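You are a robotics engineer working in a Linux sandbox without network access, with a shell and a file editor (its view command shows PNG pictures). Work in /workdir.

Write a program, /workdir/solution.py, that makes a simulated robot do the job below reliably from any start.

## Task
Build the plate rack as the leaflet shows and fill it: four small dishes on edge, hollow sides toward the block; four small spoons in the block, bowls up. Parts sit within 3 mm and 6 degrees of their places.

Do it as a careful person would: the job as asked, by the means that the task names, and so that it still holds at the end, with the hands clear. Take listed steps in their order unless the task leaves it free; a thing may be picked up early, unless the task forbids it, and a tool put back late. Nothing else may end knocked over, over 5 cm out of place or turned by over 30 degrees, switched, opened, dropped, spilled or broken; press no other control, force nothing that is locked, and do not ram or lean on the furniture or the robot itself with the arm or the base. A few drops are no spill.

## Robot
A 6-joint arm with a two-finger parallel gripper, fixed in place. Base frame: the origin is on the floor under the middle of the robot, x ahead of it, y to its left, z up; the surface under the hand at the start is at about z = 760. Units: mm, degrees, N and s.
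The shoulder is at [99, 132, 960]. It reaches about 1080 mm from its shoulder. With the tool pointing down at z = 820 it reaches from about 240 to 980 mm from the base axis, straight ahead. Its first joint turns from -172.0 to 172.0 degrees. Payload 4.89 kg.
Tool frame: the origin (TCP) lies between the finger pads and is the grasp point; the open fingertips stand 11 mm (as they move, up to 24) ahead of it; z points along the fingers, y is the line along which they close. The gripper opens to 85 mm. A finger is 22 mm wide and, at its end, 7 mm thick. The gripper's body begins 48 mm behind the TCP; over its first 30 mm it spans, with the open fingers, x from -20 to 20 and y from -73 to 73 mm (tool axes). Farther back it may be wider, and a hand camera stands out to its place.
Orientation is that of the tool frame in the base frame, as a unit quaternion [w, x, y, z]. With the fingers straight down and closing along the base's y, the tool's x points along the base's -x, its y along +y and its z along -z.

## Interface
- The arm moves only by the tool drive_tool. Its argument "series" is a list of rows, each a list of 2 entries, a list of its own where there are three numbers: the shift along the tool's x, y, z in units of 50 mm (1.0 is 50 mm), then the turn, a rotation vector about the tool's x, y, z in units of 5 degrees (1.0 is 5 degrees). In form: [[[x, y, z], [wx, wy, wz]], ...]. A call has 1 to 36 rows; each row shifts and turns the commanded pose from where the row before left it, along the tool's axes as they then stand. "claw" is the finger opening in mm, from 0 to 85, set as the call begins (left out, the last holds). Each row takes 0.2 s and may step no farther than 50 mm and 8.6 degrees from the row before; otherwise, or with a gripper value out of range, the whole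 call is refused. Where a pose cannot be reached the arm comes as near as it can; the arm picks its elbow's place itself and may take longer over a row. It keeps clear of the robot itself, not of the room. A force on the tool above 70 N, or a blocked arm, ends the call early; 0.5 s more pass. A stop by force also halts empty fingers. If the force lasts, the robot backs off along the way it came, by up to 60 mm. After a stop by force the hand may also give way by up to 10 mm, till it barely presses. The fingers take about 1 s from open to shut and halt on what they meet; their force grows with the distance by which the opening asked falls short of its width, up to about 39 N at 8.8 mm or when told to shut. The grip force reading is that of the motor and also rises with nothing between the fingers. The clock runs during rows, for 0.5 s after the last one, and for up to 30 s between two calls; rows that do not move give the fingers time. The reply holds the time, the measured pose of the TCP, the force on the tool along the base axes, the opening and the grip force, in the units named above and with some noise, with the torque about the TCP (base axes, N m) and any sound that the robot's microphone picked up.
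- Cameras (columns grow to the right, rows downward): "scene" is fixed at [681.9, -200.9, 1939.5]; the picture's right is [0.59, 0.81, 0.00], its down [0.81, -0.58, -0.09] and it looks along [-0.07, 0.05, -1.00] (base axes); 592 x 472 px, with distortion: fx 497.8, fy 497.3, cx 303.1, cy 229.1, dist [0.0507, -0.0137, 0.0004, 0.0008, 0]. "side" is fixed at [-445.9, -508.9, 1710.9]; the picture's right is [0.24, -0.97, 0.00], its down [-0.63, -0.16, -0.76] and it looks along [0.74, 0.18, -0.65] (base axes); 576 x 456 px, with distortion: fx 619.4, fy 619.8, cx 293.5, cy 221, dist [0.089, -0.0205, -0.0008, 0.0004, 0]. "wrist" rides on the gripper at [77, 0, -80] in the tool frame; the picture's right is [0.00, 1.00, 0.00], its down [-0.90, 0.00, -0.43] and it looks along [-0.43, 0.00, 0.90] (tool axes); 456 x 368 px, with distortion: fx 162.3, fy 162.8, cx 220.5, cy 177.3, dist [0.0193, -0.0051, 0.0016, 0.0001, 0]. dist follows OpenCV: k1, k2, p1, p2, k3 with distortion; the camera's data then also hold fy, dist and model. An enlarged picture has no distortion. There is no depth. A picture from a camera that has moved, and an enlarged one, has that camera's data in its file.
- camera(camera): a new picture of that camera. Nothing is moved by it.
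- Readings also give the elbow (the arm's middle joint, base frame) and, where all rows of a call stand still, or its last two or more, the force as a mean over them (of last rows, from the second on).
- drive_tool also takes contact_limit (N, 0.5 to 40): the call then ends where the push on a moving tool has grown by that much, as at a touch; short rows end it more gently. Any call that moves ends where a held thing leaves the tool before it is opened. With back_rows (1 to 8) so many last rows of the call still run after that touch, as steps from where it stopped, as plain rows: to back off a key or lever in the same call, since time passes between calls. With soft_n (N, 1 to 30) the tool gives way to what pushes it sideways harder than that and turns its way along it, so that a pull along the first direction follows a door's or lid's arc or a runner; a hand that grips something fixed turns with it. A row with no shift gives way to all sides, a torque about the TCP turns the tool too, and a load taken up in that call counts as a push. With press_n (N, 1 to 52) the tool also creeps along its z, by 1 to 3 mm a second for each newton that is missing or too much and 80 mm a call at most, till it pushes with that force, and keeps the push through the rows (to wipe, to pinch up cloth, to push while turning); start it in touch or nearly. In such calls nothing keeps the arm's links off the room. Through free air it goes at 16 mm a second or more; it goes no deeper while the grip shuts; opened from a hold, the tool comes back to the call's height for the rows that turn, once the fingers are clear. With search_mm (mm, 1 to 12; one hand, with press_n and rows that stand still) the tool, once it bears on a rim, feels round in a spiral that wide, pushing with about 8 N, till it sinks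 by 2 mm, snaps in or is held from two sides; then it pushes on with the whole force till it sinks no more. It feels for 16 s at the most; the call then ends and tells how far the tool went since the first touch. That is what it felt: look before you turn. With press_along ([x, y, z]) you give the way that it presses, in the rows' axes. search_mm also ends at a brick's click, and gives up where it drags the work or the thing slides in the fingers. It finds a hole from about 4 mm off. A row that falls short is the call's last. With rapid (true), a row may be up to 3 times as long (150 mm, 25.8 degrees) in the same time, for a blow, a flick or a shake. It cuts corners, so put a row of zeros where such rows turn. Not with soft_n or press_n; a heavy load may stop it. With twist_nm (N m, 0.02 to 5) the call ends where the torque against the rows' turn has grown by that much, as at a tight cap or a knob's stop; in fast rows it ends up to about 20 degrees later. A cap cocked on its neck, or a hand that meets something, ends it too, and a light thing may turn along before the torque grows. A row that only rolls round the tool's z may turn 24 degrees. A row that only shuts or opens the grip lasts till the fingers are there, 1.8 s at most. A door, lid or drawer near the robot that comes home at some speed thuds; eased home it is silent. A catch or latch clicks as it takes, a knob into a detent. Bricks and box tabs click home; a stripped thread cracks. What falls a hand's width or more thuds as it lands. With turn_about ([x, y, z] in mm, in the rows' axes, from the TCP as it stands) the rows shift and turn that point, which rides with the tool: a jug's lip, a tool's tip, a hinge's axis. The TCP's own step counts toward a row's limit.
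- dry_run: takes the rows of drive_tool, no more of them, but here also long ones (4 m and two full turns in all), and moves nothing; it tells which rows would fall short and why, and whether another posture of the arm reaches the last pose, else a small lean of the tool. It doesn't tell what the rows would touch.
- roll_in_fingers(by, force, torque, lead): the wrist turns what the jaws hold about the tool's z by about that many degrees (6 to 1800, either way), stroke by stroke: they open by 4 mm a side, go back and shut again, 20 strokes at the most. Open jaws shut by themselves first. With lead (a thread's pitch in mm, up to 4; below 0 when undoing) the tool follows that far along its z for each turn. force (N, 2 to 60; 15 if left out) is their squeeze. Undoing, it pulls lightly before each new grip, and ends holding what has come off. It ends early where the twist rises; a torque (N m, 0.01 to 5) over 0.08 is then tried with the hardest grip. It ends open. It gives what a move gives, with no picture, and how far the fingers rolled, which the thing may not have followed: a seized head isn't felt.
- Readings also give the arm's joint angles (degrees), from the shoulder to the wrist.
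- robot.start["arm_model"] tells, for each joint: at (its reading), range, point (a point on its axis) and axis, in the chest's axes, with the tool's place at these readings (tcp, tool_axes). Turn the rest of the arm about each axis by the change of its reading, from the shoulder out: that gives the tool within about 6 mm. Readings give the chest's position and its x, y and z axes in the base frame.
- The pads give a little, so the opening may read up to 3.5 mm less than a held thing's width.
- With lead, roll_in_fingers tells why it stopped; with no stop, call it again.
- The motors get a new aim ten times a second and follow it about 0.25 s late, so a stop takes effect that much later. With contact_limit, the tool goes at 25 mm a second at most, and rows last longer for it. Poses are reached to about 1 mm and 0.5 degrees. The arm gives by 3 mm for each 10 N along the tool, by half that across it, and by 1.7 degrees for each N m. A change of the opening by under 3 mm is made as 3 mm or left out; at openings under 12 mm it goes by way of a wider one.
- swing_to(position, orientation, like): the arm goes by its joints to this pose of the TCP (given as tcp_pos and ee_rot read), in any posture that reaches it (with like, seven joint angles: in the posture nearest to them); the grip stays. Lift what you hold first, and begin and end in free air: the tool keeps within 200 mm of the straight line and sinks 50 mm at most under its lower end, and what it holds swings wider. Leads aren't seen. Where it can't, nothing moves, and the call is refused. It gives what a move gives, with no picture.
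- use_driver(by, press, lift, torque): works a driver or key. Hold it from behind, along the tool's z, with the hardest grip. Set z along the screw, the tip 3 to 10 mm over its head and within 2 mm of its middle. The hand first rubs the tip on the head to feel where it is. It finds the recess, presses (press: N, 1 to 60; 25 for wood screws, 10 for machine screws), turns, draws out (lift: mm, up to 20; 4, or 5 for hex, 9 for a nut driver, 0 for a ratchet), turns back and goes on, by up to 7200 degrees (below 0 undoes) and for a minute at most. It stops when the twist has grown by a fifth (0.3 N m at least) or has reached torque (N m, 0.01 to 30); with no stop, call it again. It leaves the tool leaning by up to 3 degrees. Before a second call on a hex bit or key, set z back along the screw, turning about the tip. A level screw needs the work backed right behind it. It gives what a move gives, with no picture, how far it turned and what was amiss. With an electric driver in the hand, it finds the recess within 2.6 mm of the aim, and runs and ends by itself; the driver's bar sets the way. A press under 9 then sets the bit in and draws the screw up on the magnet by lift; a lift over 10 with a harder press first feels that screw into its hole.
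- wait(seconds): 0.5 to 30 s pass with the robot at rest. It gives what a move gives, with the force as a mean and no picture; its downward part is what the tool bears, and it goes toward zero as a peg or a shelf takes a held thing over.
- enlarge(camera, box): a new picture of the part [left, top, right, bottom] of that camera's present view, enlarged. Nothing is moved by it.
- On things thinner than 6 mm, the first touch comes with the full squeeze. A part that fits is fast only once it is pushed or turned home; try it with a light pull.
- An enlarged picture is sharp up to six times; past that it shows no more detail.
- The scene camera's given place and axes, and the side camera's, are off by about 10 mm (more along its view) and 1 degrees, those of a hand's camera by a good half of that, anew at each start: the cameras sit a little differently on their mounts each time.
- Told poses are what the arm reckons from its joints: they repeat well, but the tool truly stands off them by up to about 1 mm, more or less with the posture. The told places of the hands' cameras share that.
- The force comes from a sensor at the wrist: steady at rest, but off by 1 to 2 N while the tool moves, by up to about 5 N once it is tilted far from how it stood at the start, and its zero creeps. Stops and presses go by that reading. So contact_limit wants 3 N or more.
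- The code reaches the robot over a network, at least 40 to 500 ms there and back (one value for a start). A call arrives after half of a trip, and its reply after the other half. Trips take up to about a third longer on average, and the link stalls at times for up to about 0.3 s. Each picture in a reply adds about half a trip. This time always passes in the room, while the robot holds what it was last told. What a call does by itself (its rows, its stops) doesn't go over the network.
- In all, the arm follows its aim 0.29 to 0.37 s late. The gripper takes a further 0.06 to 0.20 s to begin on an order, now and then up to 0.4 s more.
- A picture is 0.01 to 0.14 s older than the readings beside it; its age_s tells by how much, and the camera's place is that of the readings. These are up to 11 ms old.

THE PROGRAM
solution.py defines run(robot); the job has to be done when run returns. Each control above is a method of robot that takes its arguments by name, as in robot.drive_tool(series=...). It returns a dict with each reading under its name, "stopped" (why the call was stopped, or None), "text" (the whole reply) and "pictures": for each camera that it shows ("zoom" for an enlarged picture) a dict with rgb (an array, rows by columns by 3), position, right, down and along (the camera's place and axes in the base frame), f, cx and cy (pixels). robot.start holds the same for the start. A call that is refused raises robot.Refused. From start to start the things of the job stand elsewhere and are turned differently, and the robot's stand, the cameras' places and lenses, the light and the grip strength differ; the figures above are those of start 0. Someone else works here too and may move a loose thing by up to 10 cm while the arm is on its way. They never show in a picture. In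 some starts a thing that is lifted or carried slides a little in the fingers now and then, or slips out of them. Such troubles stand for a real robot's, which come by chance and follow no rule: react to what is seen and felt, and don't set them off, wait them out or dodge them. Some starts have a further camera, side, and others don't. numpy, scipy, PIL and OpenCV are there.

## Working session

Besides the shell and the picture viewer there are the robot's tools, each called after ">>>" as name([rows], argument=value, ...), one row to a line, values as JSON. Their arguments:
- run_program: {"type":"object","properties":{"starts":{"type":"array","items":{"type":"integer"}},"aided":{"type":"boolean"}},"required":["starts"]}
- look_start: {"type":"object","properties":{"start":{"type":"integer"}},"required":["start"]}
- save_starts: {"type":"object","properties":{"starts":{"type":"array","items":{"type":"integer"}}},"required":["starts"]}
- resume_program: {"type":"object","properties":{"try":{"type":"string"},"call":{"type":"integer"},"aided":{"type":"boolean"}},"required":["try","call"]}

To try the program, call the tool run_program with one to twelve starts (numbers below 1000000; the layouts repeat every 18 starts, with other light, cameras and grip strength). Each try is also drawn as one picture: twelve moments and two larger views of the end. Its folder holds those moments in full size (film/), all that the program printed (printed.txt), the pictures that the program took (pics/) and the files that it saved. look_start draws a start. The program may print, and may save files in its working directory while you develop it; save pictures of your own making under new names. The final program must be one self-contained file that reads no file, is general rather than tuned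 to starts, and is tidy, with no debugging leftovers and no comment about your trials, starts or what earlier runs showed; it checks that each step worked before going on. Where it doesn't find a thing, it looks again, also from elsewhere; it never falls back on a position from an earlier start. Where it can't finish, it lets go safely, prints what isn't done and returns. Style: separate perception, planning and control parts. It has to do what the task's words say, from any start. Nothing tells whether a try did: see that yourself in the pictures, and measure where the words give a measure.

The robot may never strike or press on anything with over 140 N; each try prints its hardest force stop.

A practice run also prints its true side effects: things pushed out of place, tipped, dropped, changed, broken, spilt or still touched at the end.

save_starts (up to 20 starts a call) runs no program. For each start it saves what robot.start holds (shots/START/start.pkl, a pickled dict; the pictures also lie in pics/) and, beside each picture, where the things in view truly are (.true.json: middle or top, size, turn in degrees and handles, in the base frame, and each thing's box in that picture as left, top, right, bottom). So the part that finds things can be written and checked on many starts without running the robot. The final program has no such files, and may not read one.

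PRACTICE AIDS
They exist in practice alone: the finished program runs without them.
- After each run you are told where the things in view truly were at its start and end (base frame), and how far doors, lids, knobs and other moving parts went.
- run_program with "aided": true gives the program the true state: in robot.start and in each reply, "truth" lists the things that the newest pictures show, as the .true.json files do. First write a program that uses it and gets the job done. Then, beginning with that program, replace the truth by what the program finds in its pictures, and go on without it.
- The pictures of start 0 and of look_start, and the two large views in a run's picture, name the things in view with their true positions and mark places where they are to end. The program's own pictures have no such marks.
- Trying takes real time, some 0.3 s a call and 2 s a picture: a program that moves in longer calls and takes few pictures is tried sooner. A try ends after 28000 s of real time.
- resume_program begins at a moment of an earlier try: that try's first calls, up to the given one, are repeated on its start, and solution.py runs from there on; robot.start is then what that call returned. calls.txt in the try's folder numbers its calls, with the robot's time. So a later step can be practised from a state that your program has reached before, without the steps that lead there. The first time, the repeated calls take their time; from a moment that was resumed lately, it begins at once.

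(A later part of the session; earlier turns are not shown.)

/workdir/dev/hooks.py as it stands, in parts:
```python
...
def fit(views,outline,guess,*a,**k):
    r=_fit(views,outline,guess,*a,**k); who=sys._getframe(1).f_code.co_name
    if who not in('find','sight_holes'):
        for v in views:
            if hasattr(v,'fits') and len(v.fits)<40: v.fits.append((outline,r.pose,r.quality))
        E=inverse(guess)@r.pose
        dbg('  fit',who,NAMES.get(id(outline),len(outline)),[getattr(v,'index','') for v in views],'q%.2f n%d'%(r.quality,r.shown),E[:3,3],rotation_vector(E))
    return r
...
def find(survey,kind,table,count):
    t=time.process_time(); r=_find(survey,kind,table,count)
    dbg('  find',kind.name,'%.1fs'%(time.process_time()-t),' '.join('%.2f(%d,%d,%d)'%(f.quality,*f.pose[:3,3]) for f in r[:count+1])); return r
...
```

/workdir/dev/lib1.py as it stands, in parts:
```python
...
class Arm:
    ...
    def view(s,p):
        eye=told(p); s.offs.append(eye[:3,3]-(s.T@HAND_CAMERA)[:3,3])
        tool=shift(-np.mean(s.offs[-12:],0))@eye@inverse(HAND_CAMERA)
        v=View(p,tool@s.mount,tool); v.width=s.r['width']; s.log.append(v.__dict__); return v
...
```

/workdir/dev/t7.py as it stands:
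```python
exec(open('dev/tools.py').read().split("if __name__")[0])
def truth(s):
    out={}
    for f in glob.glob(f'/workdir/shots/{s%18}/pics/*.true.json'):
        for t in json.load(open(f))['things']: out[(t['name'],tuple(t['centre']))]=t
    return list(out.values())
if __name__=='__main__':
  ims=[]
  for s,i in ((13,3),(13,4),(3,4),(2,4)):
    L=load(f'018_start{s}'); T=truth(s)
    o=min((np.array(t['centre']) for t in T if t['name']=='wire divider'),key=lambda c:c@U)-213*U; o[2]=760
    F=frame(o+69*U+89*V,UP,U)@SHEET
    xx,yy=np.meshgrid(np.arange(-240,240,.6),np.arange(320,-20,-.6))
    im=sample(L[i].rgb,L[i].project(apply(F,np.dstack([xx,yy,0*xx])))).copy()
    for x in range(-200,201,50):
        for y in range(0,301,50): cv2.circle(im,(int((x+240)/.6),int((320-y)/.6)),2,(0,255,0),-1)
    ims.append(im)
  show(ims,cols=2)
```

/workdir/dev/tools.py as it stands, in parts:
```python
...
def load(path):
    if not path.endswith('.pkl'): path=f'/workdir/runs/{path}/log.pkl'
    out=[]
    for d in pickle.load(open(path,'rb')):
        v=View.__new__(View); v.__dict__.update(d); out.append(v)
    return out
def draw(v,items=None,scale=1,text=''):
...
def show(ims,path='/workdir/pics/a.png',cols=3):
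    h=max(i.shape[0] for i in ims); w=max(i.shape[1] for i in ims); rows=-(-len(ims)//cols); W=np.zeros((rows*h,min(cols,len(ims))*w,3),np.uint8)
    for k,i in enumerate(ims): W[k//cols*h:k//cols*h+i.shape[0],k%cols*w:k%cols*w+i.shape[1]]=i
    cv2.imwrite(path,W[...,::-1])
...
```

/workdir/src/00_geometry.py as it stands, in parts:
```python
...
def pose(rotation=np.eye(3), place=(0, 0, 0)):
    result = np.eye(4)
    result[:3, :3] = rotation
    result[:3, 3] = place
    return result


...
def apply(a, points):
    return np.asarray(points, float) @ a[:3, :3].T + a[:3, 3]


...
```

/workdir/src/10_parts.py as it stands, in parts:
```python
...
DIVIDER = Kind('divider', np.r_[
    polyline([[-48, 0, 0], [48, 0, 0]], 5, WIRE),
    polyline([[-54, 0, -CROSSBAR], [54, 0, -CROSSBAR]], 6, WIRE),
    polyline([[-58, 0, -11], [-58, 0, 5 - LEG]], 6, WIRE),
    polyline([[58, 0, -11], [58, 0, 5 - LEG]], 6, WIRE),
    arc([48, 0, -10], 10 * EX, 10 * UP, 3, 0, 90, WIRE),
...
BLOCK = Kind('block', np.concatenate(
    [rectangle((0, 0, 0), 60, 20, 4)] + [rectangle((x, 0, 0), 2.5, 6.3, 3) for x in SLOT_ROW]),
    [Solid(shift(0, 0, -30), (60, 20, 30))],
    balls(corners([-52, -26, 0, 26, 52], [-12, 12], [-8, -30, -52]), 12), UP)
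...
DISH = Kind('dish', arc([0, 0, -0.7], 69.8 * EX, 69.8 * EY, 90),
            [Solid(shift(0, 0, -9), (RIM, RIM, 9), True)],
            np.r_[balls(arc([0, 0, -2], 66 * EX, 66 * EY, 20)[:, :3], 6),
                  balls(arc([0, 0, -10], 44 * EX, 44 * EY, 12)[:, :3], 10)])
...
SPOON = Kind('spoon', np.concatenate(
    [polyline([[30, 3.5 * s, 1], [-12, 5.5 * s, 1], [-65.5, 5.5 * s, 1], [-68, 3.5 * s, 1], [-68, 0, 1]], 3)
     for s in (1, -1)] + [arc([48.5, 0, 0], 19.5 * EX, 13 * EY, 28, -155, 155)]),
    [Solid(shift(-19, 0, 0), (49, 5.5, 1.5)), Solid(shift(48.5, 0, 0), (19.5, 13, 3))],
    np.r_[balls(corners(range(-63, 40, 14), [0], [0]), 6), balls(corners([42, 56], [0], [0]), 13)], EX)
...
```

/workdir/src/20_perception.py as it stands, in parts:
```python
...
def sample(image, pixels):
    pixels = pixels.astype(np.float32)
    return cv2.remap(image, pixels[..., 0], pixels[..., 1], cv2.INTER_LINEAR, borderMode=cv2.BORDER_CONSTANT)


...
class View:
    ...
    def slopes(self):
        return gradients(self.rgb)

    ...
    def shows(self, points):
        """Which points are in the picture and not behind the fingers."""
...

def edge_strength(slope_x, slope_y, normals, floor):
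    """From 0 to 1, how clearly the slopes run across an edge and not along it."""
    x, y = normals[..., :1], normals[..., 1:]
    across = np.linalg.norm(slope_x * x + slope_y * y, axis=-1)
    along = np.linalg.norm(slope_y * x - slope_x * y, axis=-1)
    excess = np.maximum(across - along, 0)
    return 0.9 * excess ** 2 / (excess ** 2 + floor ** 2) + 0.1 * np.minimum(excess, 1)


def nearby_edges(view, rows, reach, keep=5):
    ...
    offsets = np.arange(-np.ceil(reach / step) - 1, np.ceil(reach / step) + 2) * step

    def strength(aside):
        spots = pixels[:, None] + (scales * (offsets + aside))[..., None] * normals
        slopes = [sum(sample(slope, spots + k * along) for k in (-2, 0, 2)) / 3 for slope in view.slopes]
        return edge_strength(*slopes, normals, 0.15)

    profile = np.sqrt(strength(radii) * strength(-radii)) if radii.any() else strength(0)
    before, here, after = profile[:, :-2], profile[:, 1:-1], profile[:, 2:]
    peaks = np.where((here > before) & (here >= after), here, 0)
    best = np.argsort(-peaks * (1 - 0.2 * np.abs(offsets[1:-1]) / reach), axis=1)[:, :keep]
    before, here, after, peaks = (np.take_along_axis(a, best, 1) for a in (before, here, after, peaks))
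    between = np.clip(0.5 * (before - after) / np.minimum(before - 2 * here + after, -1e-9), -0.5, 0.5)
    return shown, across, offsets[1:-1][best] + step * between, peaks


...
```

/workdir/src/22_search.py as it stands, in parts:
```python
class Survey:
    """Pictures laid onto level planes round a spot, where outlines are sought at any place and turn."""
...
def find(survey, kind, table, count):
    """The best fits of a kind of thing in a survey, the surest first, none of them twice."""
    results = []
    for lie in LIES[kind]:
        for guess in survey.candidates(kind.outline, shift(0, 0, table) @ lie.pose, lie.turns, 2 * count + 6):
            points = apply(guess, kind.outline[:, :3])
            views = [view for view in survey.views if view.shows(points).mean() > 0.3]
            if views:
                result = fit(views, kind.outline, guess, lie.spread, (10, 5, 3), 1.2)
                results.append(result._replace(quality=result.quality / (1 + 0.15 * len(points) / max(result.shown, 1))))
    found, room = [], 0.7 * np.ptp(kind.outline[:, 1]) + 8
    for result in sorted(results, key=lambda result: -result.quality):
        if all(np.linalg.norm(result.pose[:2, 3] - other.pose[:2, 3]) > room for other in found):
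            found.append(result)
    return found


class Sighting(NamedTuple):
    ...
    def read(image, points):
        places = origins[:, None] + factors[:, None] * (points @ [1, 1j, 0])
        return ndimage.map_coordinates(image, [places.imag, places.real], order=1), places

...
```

```bash
cd /workdir; grep -v "find\|  stop" runs/021_start3/debug.txt | cut -c1-150 | tail -n +12 | awk 'NR<16 || NR>62'
```

```text
t203   creep True [ 0.31 -0.38  0.86] F [-0.2, 0.0, -0.7]
t215   creep True [0.21 0.12 2.06] F [0.1, -0.7, 1.5]
t215 == release divider w 5.5
t218 grip 14 [ 634.5 -143.3  898. ] F [0.07, -0.46, 1.42] w 14.1  
t220   fit check_part divider [31] q0.75 n59 [-0.31 -0.57 -0.6 ] [-0.17 -0.32 -0.16]
t220 == pick divider w 14.1
t230   fit inspect divider [32, 33] q0.63 n158 [-1.29  0.28  1.58] [ 0.5   0.02 -0.28]
t235   fit confirm divider [34] q0.72 n57 [ 0.8  -0.06 -0.07] [-0.09 -0.06  0.02]
t242   creep True [ 0.28 -0.66 -0.01] F [-0.1, -0.5, 1.3]
t245 grip 0 [ 370.8 -409.2  899.8] F [-0.13, -0.53, 1.21] w 5.5  
t248 == deliver  w 5.5
t252   fit check_load divider [35] q0.79 n43 [ 0.79 -0.08 -0.05] [-0.07 -0.15 -0.08]
t258   fit check_base 208 [36] q0.73 n195 [-0.09  0.25  0.  ] [ 0.    0.   -0.07]
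t258   fit check_load divider [37] q0.76 n43 [-0.14 -0.2  -0.13] [ 0.19 -0.23 -0.14]
t263   creep True [-0.06 -0.63  0.37] F [0.0, -0.4, -0.4]
t471   fit inspect block [60, 61] q0.94 n256 [0.49 0.55 0.27] [-0.53  0.08 -0.11]
t477   fit confirm block [62] q0.96 n94 [-0.08  0.47  0.27] [ 0.02 -0.1   0.03]
t483   creep True [ 0.07  0.36 -0.09] F [0.4, 0.3, 1.0]
t487 grip 0 [ 344.9 -251.4  821.6] F [0.02, 0.14, 0.32] w 40.1  
t492 == deliver  w 40.1
t497   fit check_base 208 [63] q0.51 n188 [-0.12  0.17  0.  ] [ 0.    0.   -0.09]
t497   fit check_load block [64] q0.83 n60 [ 0.12 -0.05 -0.03] [ 0.   -0.72  0.05]
t502   creep True [-1.42  0.25 -0.44] F [0.7, 0.4, -1.1]
t512   creep True [ 0.08 -0.25  3.16] F [0.5, 0.2, 2.2]
t512 == release block w 40.1
t515 grip 60 [ 481.6 -297.5  836.2] F [-0.39, 0.26, 1.33] w 60.4  
t517   fit check_part block [65] q0.85 n102 [-0.09  0.3  -0.55] [-0.06 -0.84  0.02]
t517 == pick dish w 60.4
t528   fit inspect dish [66, 67] q0.83 n180 [ 0.38 -0.04  0.97] [0.26 2.12 0.  ]
t533   fit confirm dish [68] q0.93 n75 [-0.75  0.86 -0.59] [-0.51 -0.33 -0.  ]
t546   creep True [-0.44 -0.17  0.  ] F [-0.4, -1.1, -0.1]
t549 grip 0 [688.7  75.4 799.3] F [-1.56, 0.28, 5.48] w 4.4  
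t554 == deliver  w 2.1
t560   fit check_base 208 [69] q0.41 n208 [-0.67  0.03  0.  ] [ 0.    0.   -0.15]
t560   fit check_load dish [70] q0.63 n49 [-0.21 -3.14 -0.95] [-0.45 -0.55  1.47]
t564   creep True [-0.23 -0.21  0.2 ] F [0.7, -0.2, 0.2]
t568   creep True [-0.03 -0.01  0.4 ] F [0.1, 0.3, 0.7]
t571   creep True [-0.11  0.61  0.1 ] F [0.4, 1.0, -0.4]
t581   creep True [-0.06  0.26  0.9 ] F [0.3, 0.6, 0.4]
t584   creep True [-0.2   0.13  1.6 ] F [0.2, 0.0, 0.9]
t596   creep False [ 0.7  -0.27  9.2 ] F [-0.2, 1.0, 1.3]
t608   creep False [ 0.16 -0.31  9.  ] F [0.7, 0.2, 1.4]
t620   creep False [-0.06 -0.84  8.9 ] F [0.2, 0.5, 1.0]
t633   creep False [ 0.24 -0.11  8.8 ] F [0.1, 0.0, 0.3]
t645   creep False [-0.54 -0.33  8.6 ] F [0.5, -0.1, 0.8]
```

```bash
cd /workdir; python3 dev/tools.py 021_start12 1.3 25 26 27 28 30 31 32 35 38
```

```text
(no output)
```

View /workdir/pics/a.png

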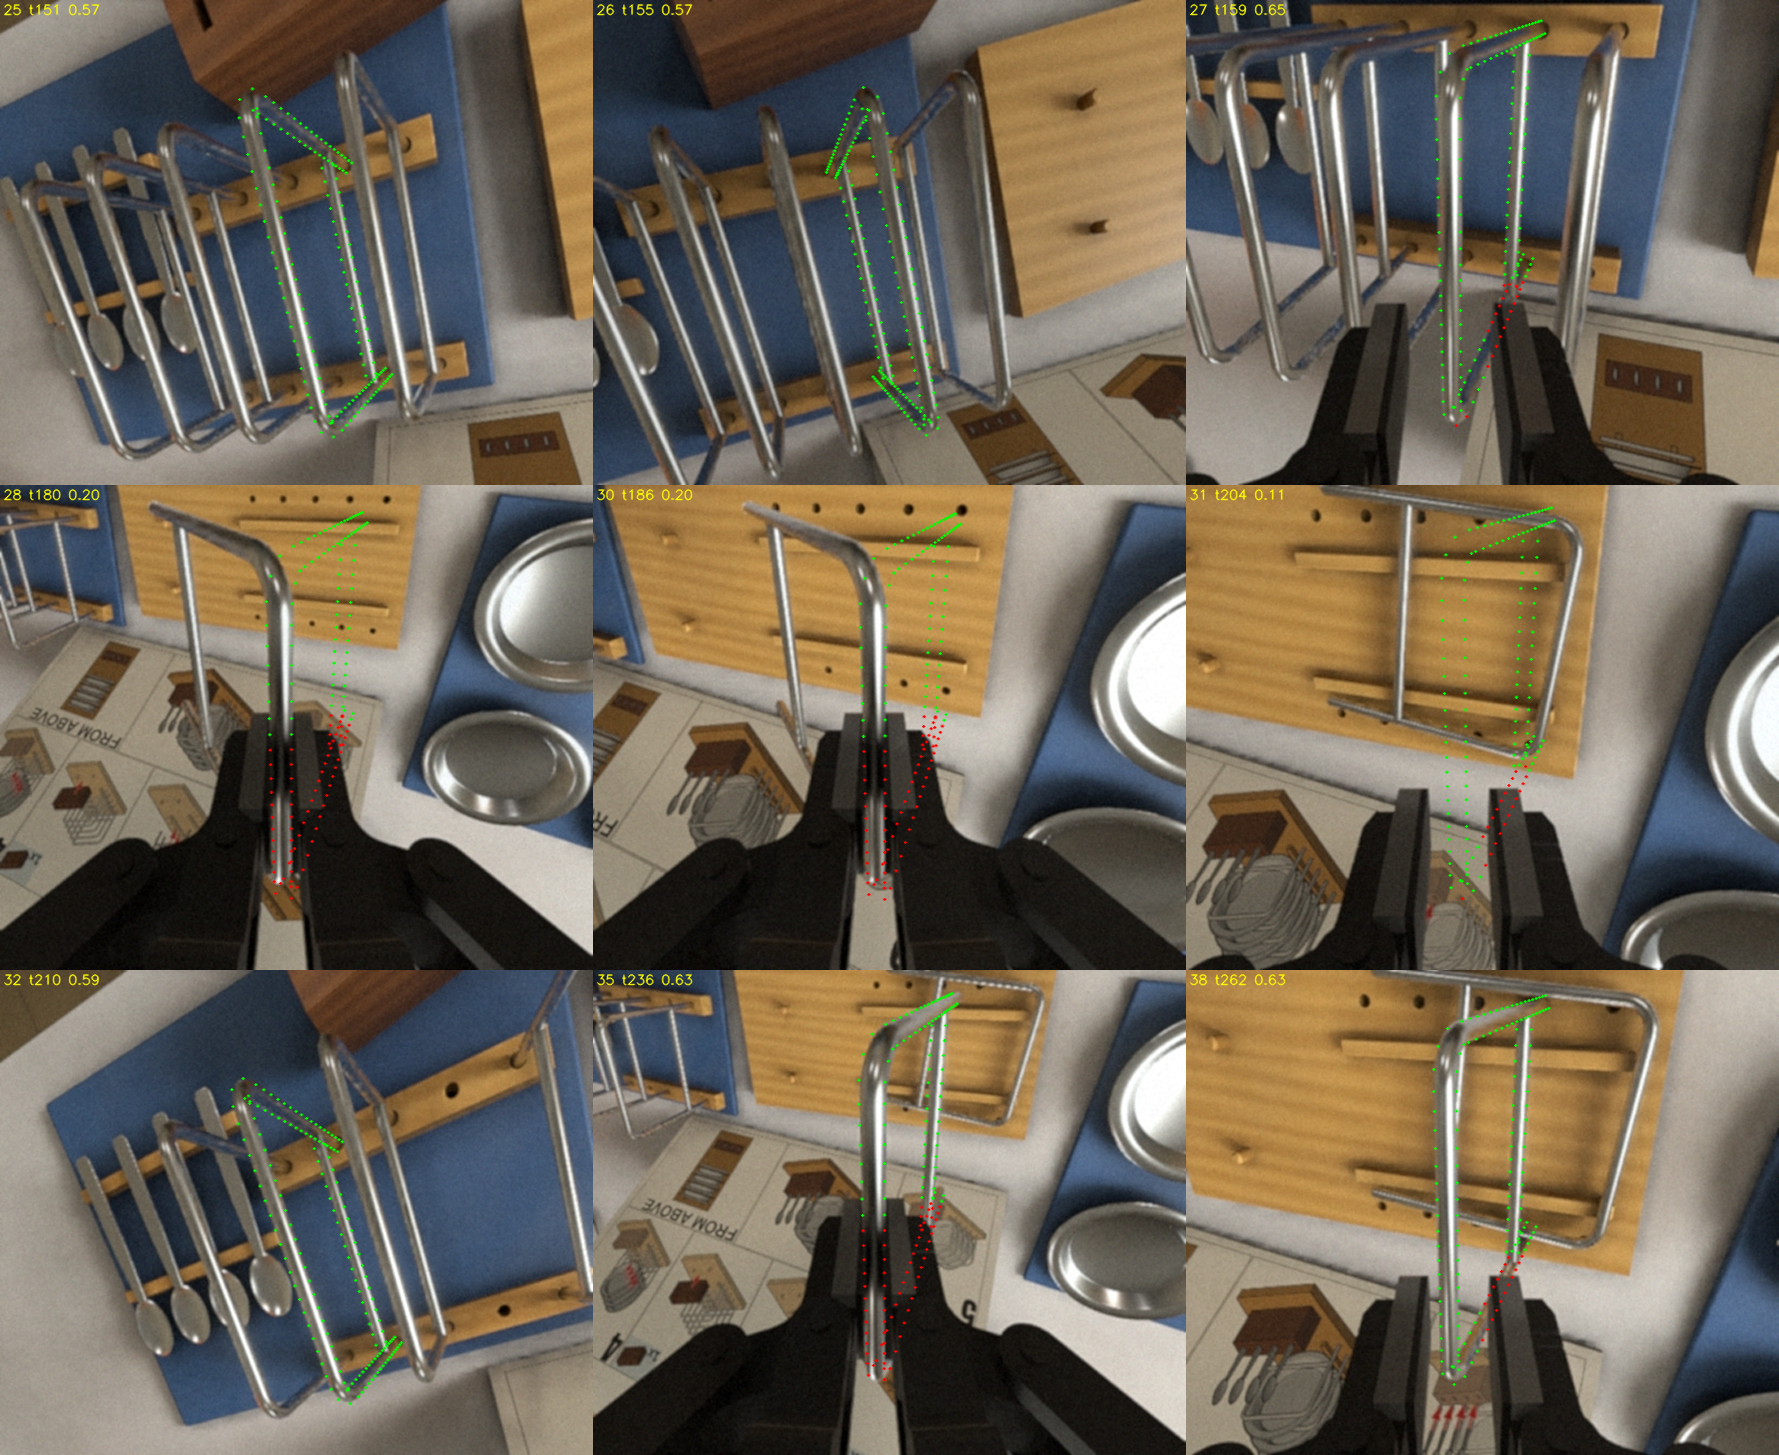

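```bash
cd /workdir; cat > dev/t14.py <<'E'
exec(open('dev/t7.py').read().split("if __name__=='__main__':\n  ims")[0].split('\nX')[0])
def sweep_views(run): return [v for v in load(run) if v.caller=='overlook'][1:15]
if __name__=='__main__':
  L=sweep_views('021_start12'); S=Survey(L,[452,-271],720); F=find(S,DIVIDER,760,7)
  for f in F[:8]: print(f.pose[:3,3],round(f.quality,2),f.shown,[round(fit([v],DIVIDER.outline,f.pose,(.1,0,0,0,0,0),(3,),1.2).quality,2) for v in L if v.shows(apply(f.pose,DIVIDER.outline[:,:3])).mean()>.3])
  show([draw(v,[(DIVIDER.outline,f.pose) for f in F[:8]],.9) for v in L],cols=5)
E
python3 dev/t14.py; grep -h "find div" runs/021*/debug.txt
```

```text
[ 155.99 -898.03  894.  ] 0.69 78 [np.float64(0.79)]
[ 275.29 -499.58  894.08] 0.58 313 [np.float64(0.37), np.float64(0.64), np.float64(0.71), np.float64(0.63), np.float64(0.53), np.float64(0.48), np.float64(0.39)]
[ 299.19 -478.55  891.66] 0.57 335 [np.float64(0.56), np.float64(0.65), np.float64(0.68), np.float64(0.62), np.float64(0.6), np.float64(0.51), np.float64(0.33)]
[ 108.58 -837.61  893.99] 0.57 78 [np.float64(0.66)]
[ 257.01 -519.26  896.67] 0.56 311 [np.float64(0.57), np.float64(0.6), np.float64(0.51), np.float64(0.56), np.float64(0.7)]
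[ 231.89 -547.39  893.85] 0.56 323 [np.float64(0.57), np.float64(0.63), np.float64(0.67), np.float64(0.56), np.float64(0.31)]
[ 321.13 -455.45  892.68] 0.53 319 [np.float64(0.59), np.float64(0.61), np.float64(0.56), np.float64(0.57), np.float64(0.45), np.float64(0.26)]
[ 216.79 -531.98  894.49] 0.43 307 [np.float64(0.39), np.float64(0.51), np.float64(0.44), np.float64(0.67), np.float64(0.16)]
t96   find divider 2.2s 0.69(155,-898,894) 0.57(299,-478,891) 0.57(276,-500,893) 0.56(109,-836,894) 0.56(257,-519,896) 0.55(231,-547,893) 0.53(320,-454,892) 0.42(216,-531,894)
t106   find divider 2.0s 0.63(301,-477,893) 0.63(368,-408,892) 0.61(347,-430,891) 0.61(326,-453,892) 0.61(391,-386,892) 0.42(505,-175,891) 0.41(294,-394,894) 0.40(550,-168,895)
t87   find divider 1.9s 0.64(487,-502,892) 0.64(464,-525,893) 0.59(441,-547,894) 0.58(508,-479,893) 0.57(531,-447,893) 0.54(365,-920,894) 0.49(1046,316,894) 0.47(441,-458,893)
t121   find divider 3.0s 0.84(1054,360,894) 0.84(1041,348,894) 0.79(1003,311,894) 0.57(440,-547,893) 0.57(485,-503,892) 0.56(463,-525,893) 0.56(508,-479,894) 0.54(365,-920,894)
t166   find divider 4.7s 0.61(486,-502,893) 0.60(508,-479,894) 0.59(463,-525,893) 0.58(440,-547,893) 0.57(531,-457,893) 0.54(1058,364,894) 0.52(1103,363,894) 0.33(316,-444,893)
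```

View /workdir/pics/a.png

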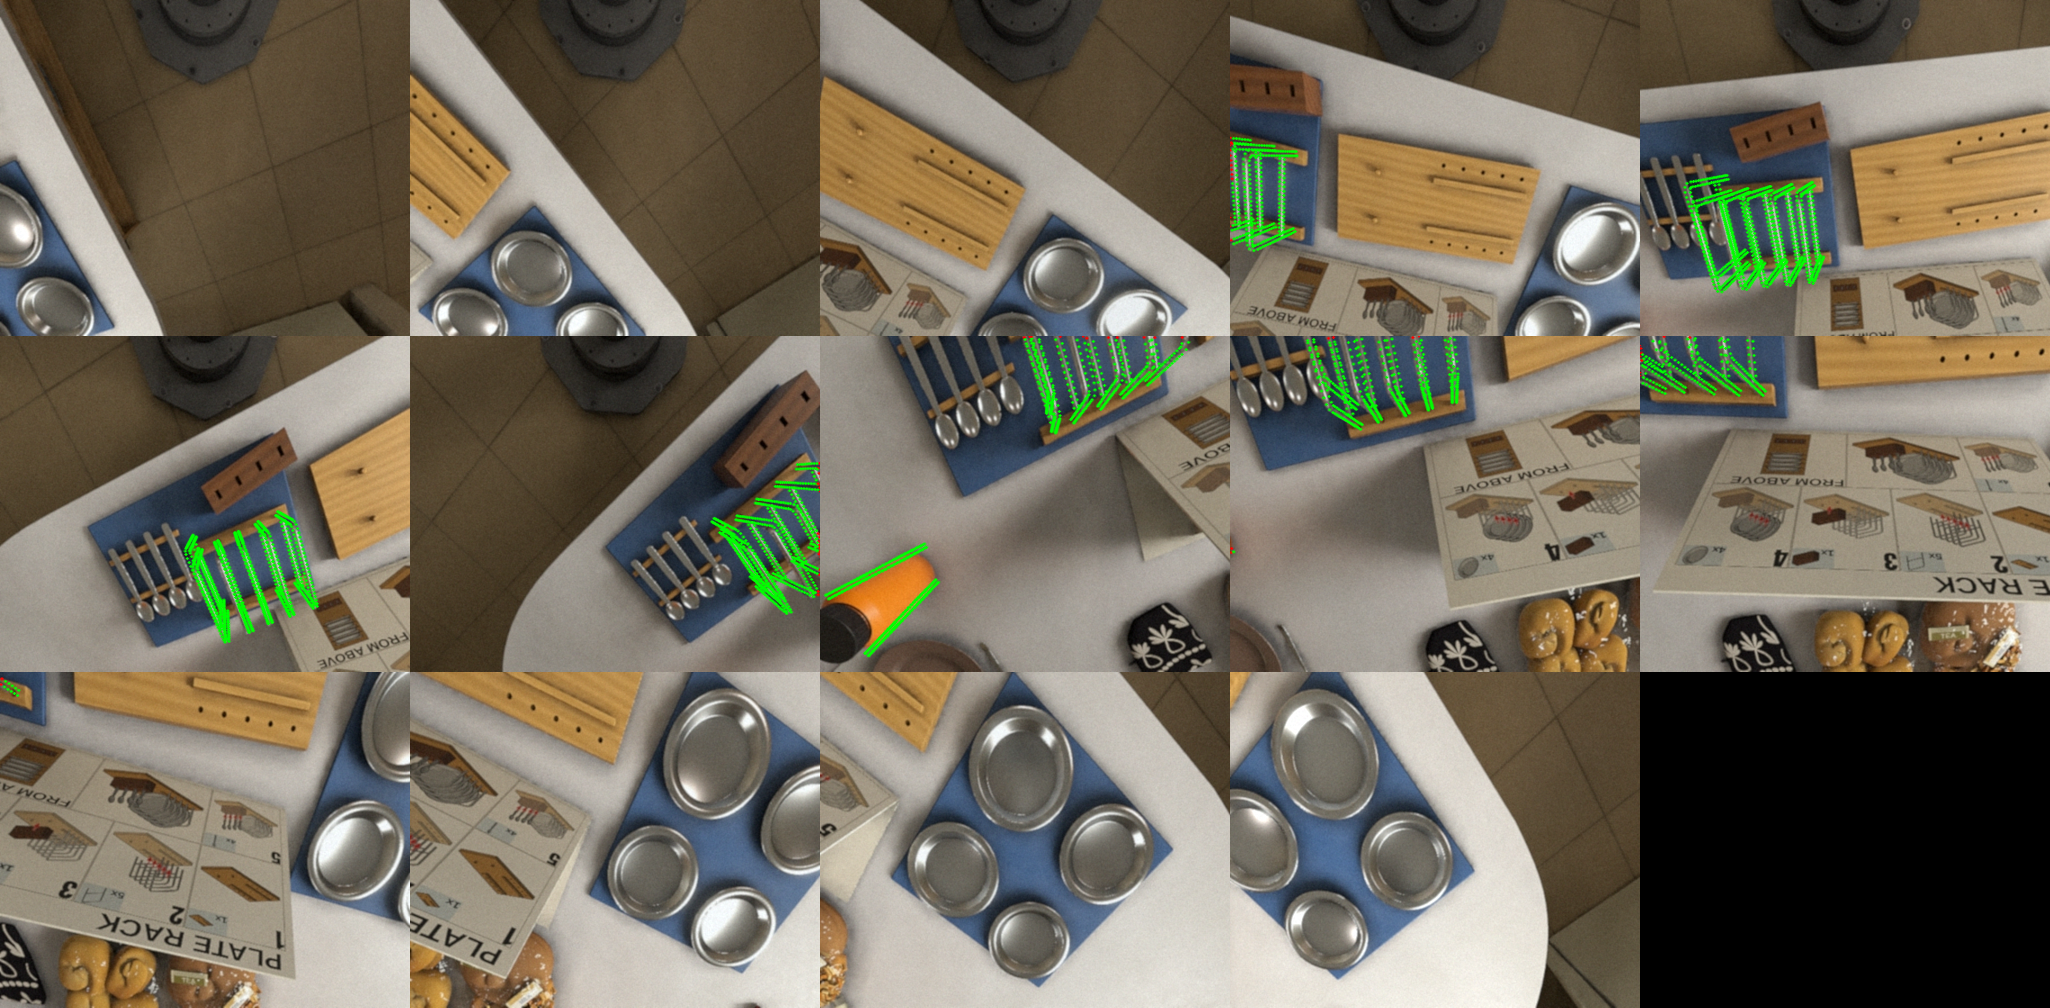

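```bash
cd /workdir; python3 - <<'E'
p='src/20_perception.py'; s=open(p).read()
a=s.index("    def strength(aside):"); b=s.index("    before, here, after = profile")
s=s[:a]+'''    def slopes(aside):
        spots = pixels[:, None] + (scales * (offsets + aside))[..., None] * normals
        return np.array([sum(sample(slope, spots + k * along) for k in (-2, 0, 2)) / 3 for slope in view.slopes])

    if radii.any():
        left, right = slopes(radii), slopes(-radii)
        profile = np.sqrt(edge_strength(left, normals) * edge_strength(right, normals))
        profile = np.minimum(profile, edge_strength((left - right) / 2, normals))
    else:
        profile = edge_strength(slopes(0), normals)
'''+s[b:]
s=s.replace('''def edge_strength(slope_x, slope_y, normals, floor):
    """From 0 to 1, how clearly the slopes run across an edge and not along it."""
    x, y = normals[..., :1], normals[..., 1:]''','''def edge_strength(slopes, normals, floor=0.15):
    """From 0 to 1, how clearly the slopes run across an edge and not along it."""
    slope_x, slope_y = slopes
    x, y = normals[..., :1], normals[..., 1:]''')
open(p,'w').write(s)
p='src/22_search.py'; s=open(p).read()
s=s.replace("            if views:\n","            if len(views) >= 2:\n")
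s=s.replace("(1 + 0.15 * len(points)","(1 + 0.3 * len(points)")
open(p,'w').write(s)
E
cat > dev/t14.py <<'E'
exec(open('dev/t7.py').read().split('\nX')[0])
def sweep_views(run): return [v for v in load(run) if v.caller=='overlook'][1:15]
if __name__=='__main__':
  for s in (12,9,3):
    L=sweep_views(f'021_start{s}'); T=truth(s); S=Survey(L,[t for t in T if t['name']=='plate rack base'][0]['centre'],720)
    for kind,name,n in [(DIVIDER,'wire divider',5),(BLOCK,'spoon block',1),(DISH,'small steel dish',4),(SPOON,'small steel spoon',4)]:
        F=find(S,kind,760,n+2)
        print(s,kind.name,' | '.join('%.2f d%d'%(f.quality,min(np.linalg.norm(f.pose[:2,3]-t['centre'][:2]) for t in T if t['name']==name)) for f in F[:n+2]))
E
python3 dev/t14.py; grep -v "  stop" runs/021_start9/debug.txt | cut -c1-170 | grep -A70 "pick dish" | grep -v "creep True"; grep "find [dsb][ipl]" runs/021_start9/debug.txt | cut -c1-200 | head -5;  python3 dev/tools.py 021_start3 1.3 66 68 70 >/dev/null
```

```text
12 divider 0.53 d1 | 0.52 d2 | 0.51 d1 | 0.50 d2 | 0.49 d2 | 0.47 d274 | 0.35 d78
12 block 0.69 d0 | 0.37 d135 | 0.37 d124
12 dish 0.70 d1 | 0.66 d1 | 0.65 d0 | 0.65 d1 | 0.30 d632 | 0.30 d630
12 spoon 0.64 d0 | 0.63 d1 | 0.63 d0 | 0.63 d0 | 0.46 d400 | 0.46 d30
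9 divider 0.59 d3 | 0.58 d3 | 0.54 d3 | 0.54 d3 | 0.53 d8 | 0.43 d63 | 0.34 d262
9 block 0.78 d1 | 0.45 d383 | 0.42 d342
9 dish 0.80 d1 | 0.78 d1 | 0.76 d0 | 0.65 d4 | 0.35 d545 | 0.26 d671
9 spoon 0.75 d1 | 0.73 d1 | 0.73 d0 | 0.72 d1 | 0.51 d312 | 0.48 d408
3 divider 0.59 d2 | 0.58 d2 | 0.57 d1 | 0.57 d1 | 0.56 d3 | 0.38 d61 | 0.37 d266
3 block 0.75 d2 | 0.44 d159 | 0.42 d139
3 dish 0.74 d0 | 0.72 d3 | 0.71 d1 | 0.71 d0 | 0.36 d520 | 0.34 d605
3 spoon 0.75 d0 | 0.74 d1 | 0.73 d0 | 0.69 d0 | 0.53 d548 | 0.48 d454
t514 == pick dish w 60.3
t523   fit inspect dish [84, 85] q0.84 n180 [ 0.8  -0.27  0.74] [ 0.43  1.89 -0.  ]
t526   fit confirm dish [86] q0.88 n73 [-0.26  0.28 -0.14] [-0.36 -0.29 -0.  ]
t538 grip 0 [797.5   4.3 798.3] F [-4.24, 1.34, 3.66] w 9.6  
t543 == deliver  w 2.0
t548   fit check_base 208 [87] q0.41 n208 [ 4.85 -0.89  0.  ] [ 0.    0.   -0.26]
t548   fit check_load dish [88] q0.66 n51 [-0.   -0.01  1.53] [ 0.27  1.24 -0.01]
t575 == release dish w 2.0
t577 grip 12.5 [ 758.4 -232.2  933.8] F [0.17, -0.11, -0.36] w 12.8  
t579   fit check_part dish [89] q0.60 n84 [-0.47  1.06  5.57] [-0.46  0.52 -0.  ]
t579 == pick dish w 12.8
t586   fit inspect dish [90, 91] q0.78 n180 [0.49 0.04 1.23] [ 0.14  1.65 -0.  ]
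t593   fit confirm dish [92] q0.93 n73 [ 0.01 -0.25 -0.3 ] [ 0.29 -0.19 -0.  ]
t606 grip 0 [ 882.  -121.5  797.4] F [-2.6, 1.32, 1.34] w 10.4  
t610 == deliver  w 2.0
t618   fit check_base 208 [93] q0.45 n208 [-0.61 -0.78  0.  ] [ 0.    0.   -0.26]
t618   fit check_load dish [94] q0.66 n51 [ 0.28 -1.    2.26] [-0.42  1.64  0.56]
t646 == release dish w 2.0
t649 grip 12.5 [ 736.9 -253.3  932.6] F [-0.02, -0.07, -0.17] w 12.8  
t651   fit check_part dish [95] q0.42 n84 [-0.01  0.02 -0.99] [1.07 0.58 0.  ]
t651 == pick dish w 12.8
t661   fit inspect dish [96, 97] q0.81 n180 [0.61 0.19 0.4 ] [0.33 1.13 0.  ]
t670   fit confirm dish [98] q0.92 n73 [0.23 0.49 0.02] [-0.34 -0.06  0.  ]
t683 grip 0 [903.5 131.5 798.2] F [-4.13, 1.82, 3.71] w 9.6  
t688 == deliver  w 2.0
t688 no route deliver [ 720.48 -269.37 1064.67] 37 12
t87   find divider 1.9s 0.64(487,-502,892) 0.64(464,-525,893) 0.59(441,-547,894) 0.58(508,-479,893) 0.57(531,-447,893) 0.54(365,-920,894) 0.49(1046,316,894) 0.47(441,-458,893)
t87   find block 1.6s 0.81(620,-162,819) 0.48(473,-506,812) 0.45(464,-542,816) 0.45(499,-481,819)
t87   find dish 1.7s 0.82(910,54,786) 0.80(804,-71,785) 0.77(932,-178,784) 0.44(1114,-20,786) 0.36(480,-508,782) 0.27(751,-471,789) 0.27(368,-580,785)
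t87   find spoon 2.3s 0.79(342,-579,779) 0.77(387,-534,779) 0.77(319,-601,778) 0.76(365,-556,779) 0.52(680,-422,776) 0.50(748,-355,775) 0.50(712,-228,782)
t121   find divider 3.0s 0.84(1054,360,894) 0.84(1041,348,894) 0.79(1003,311,894) 0.57(440,-547,893) 0.57(485,-503,892) 0.56(463,-525,893) 0.56(508,-479,894) 0.54(365,-920,894)
```

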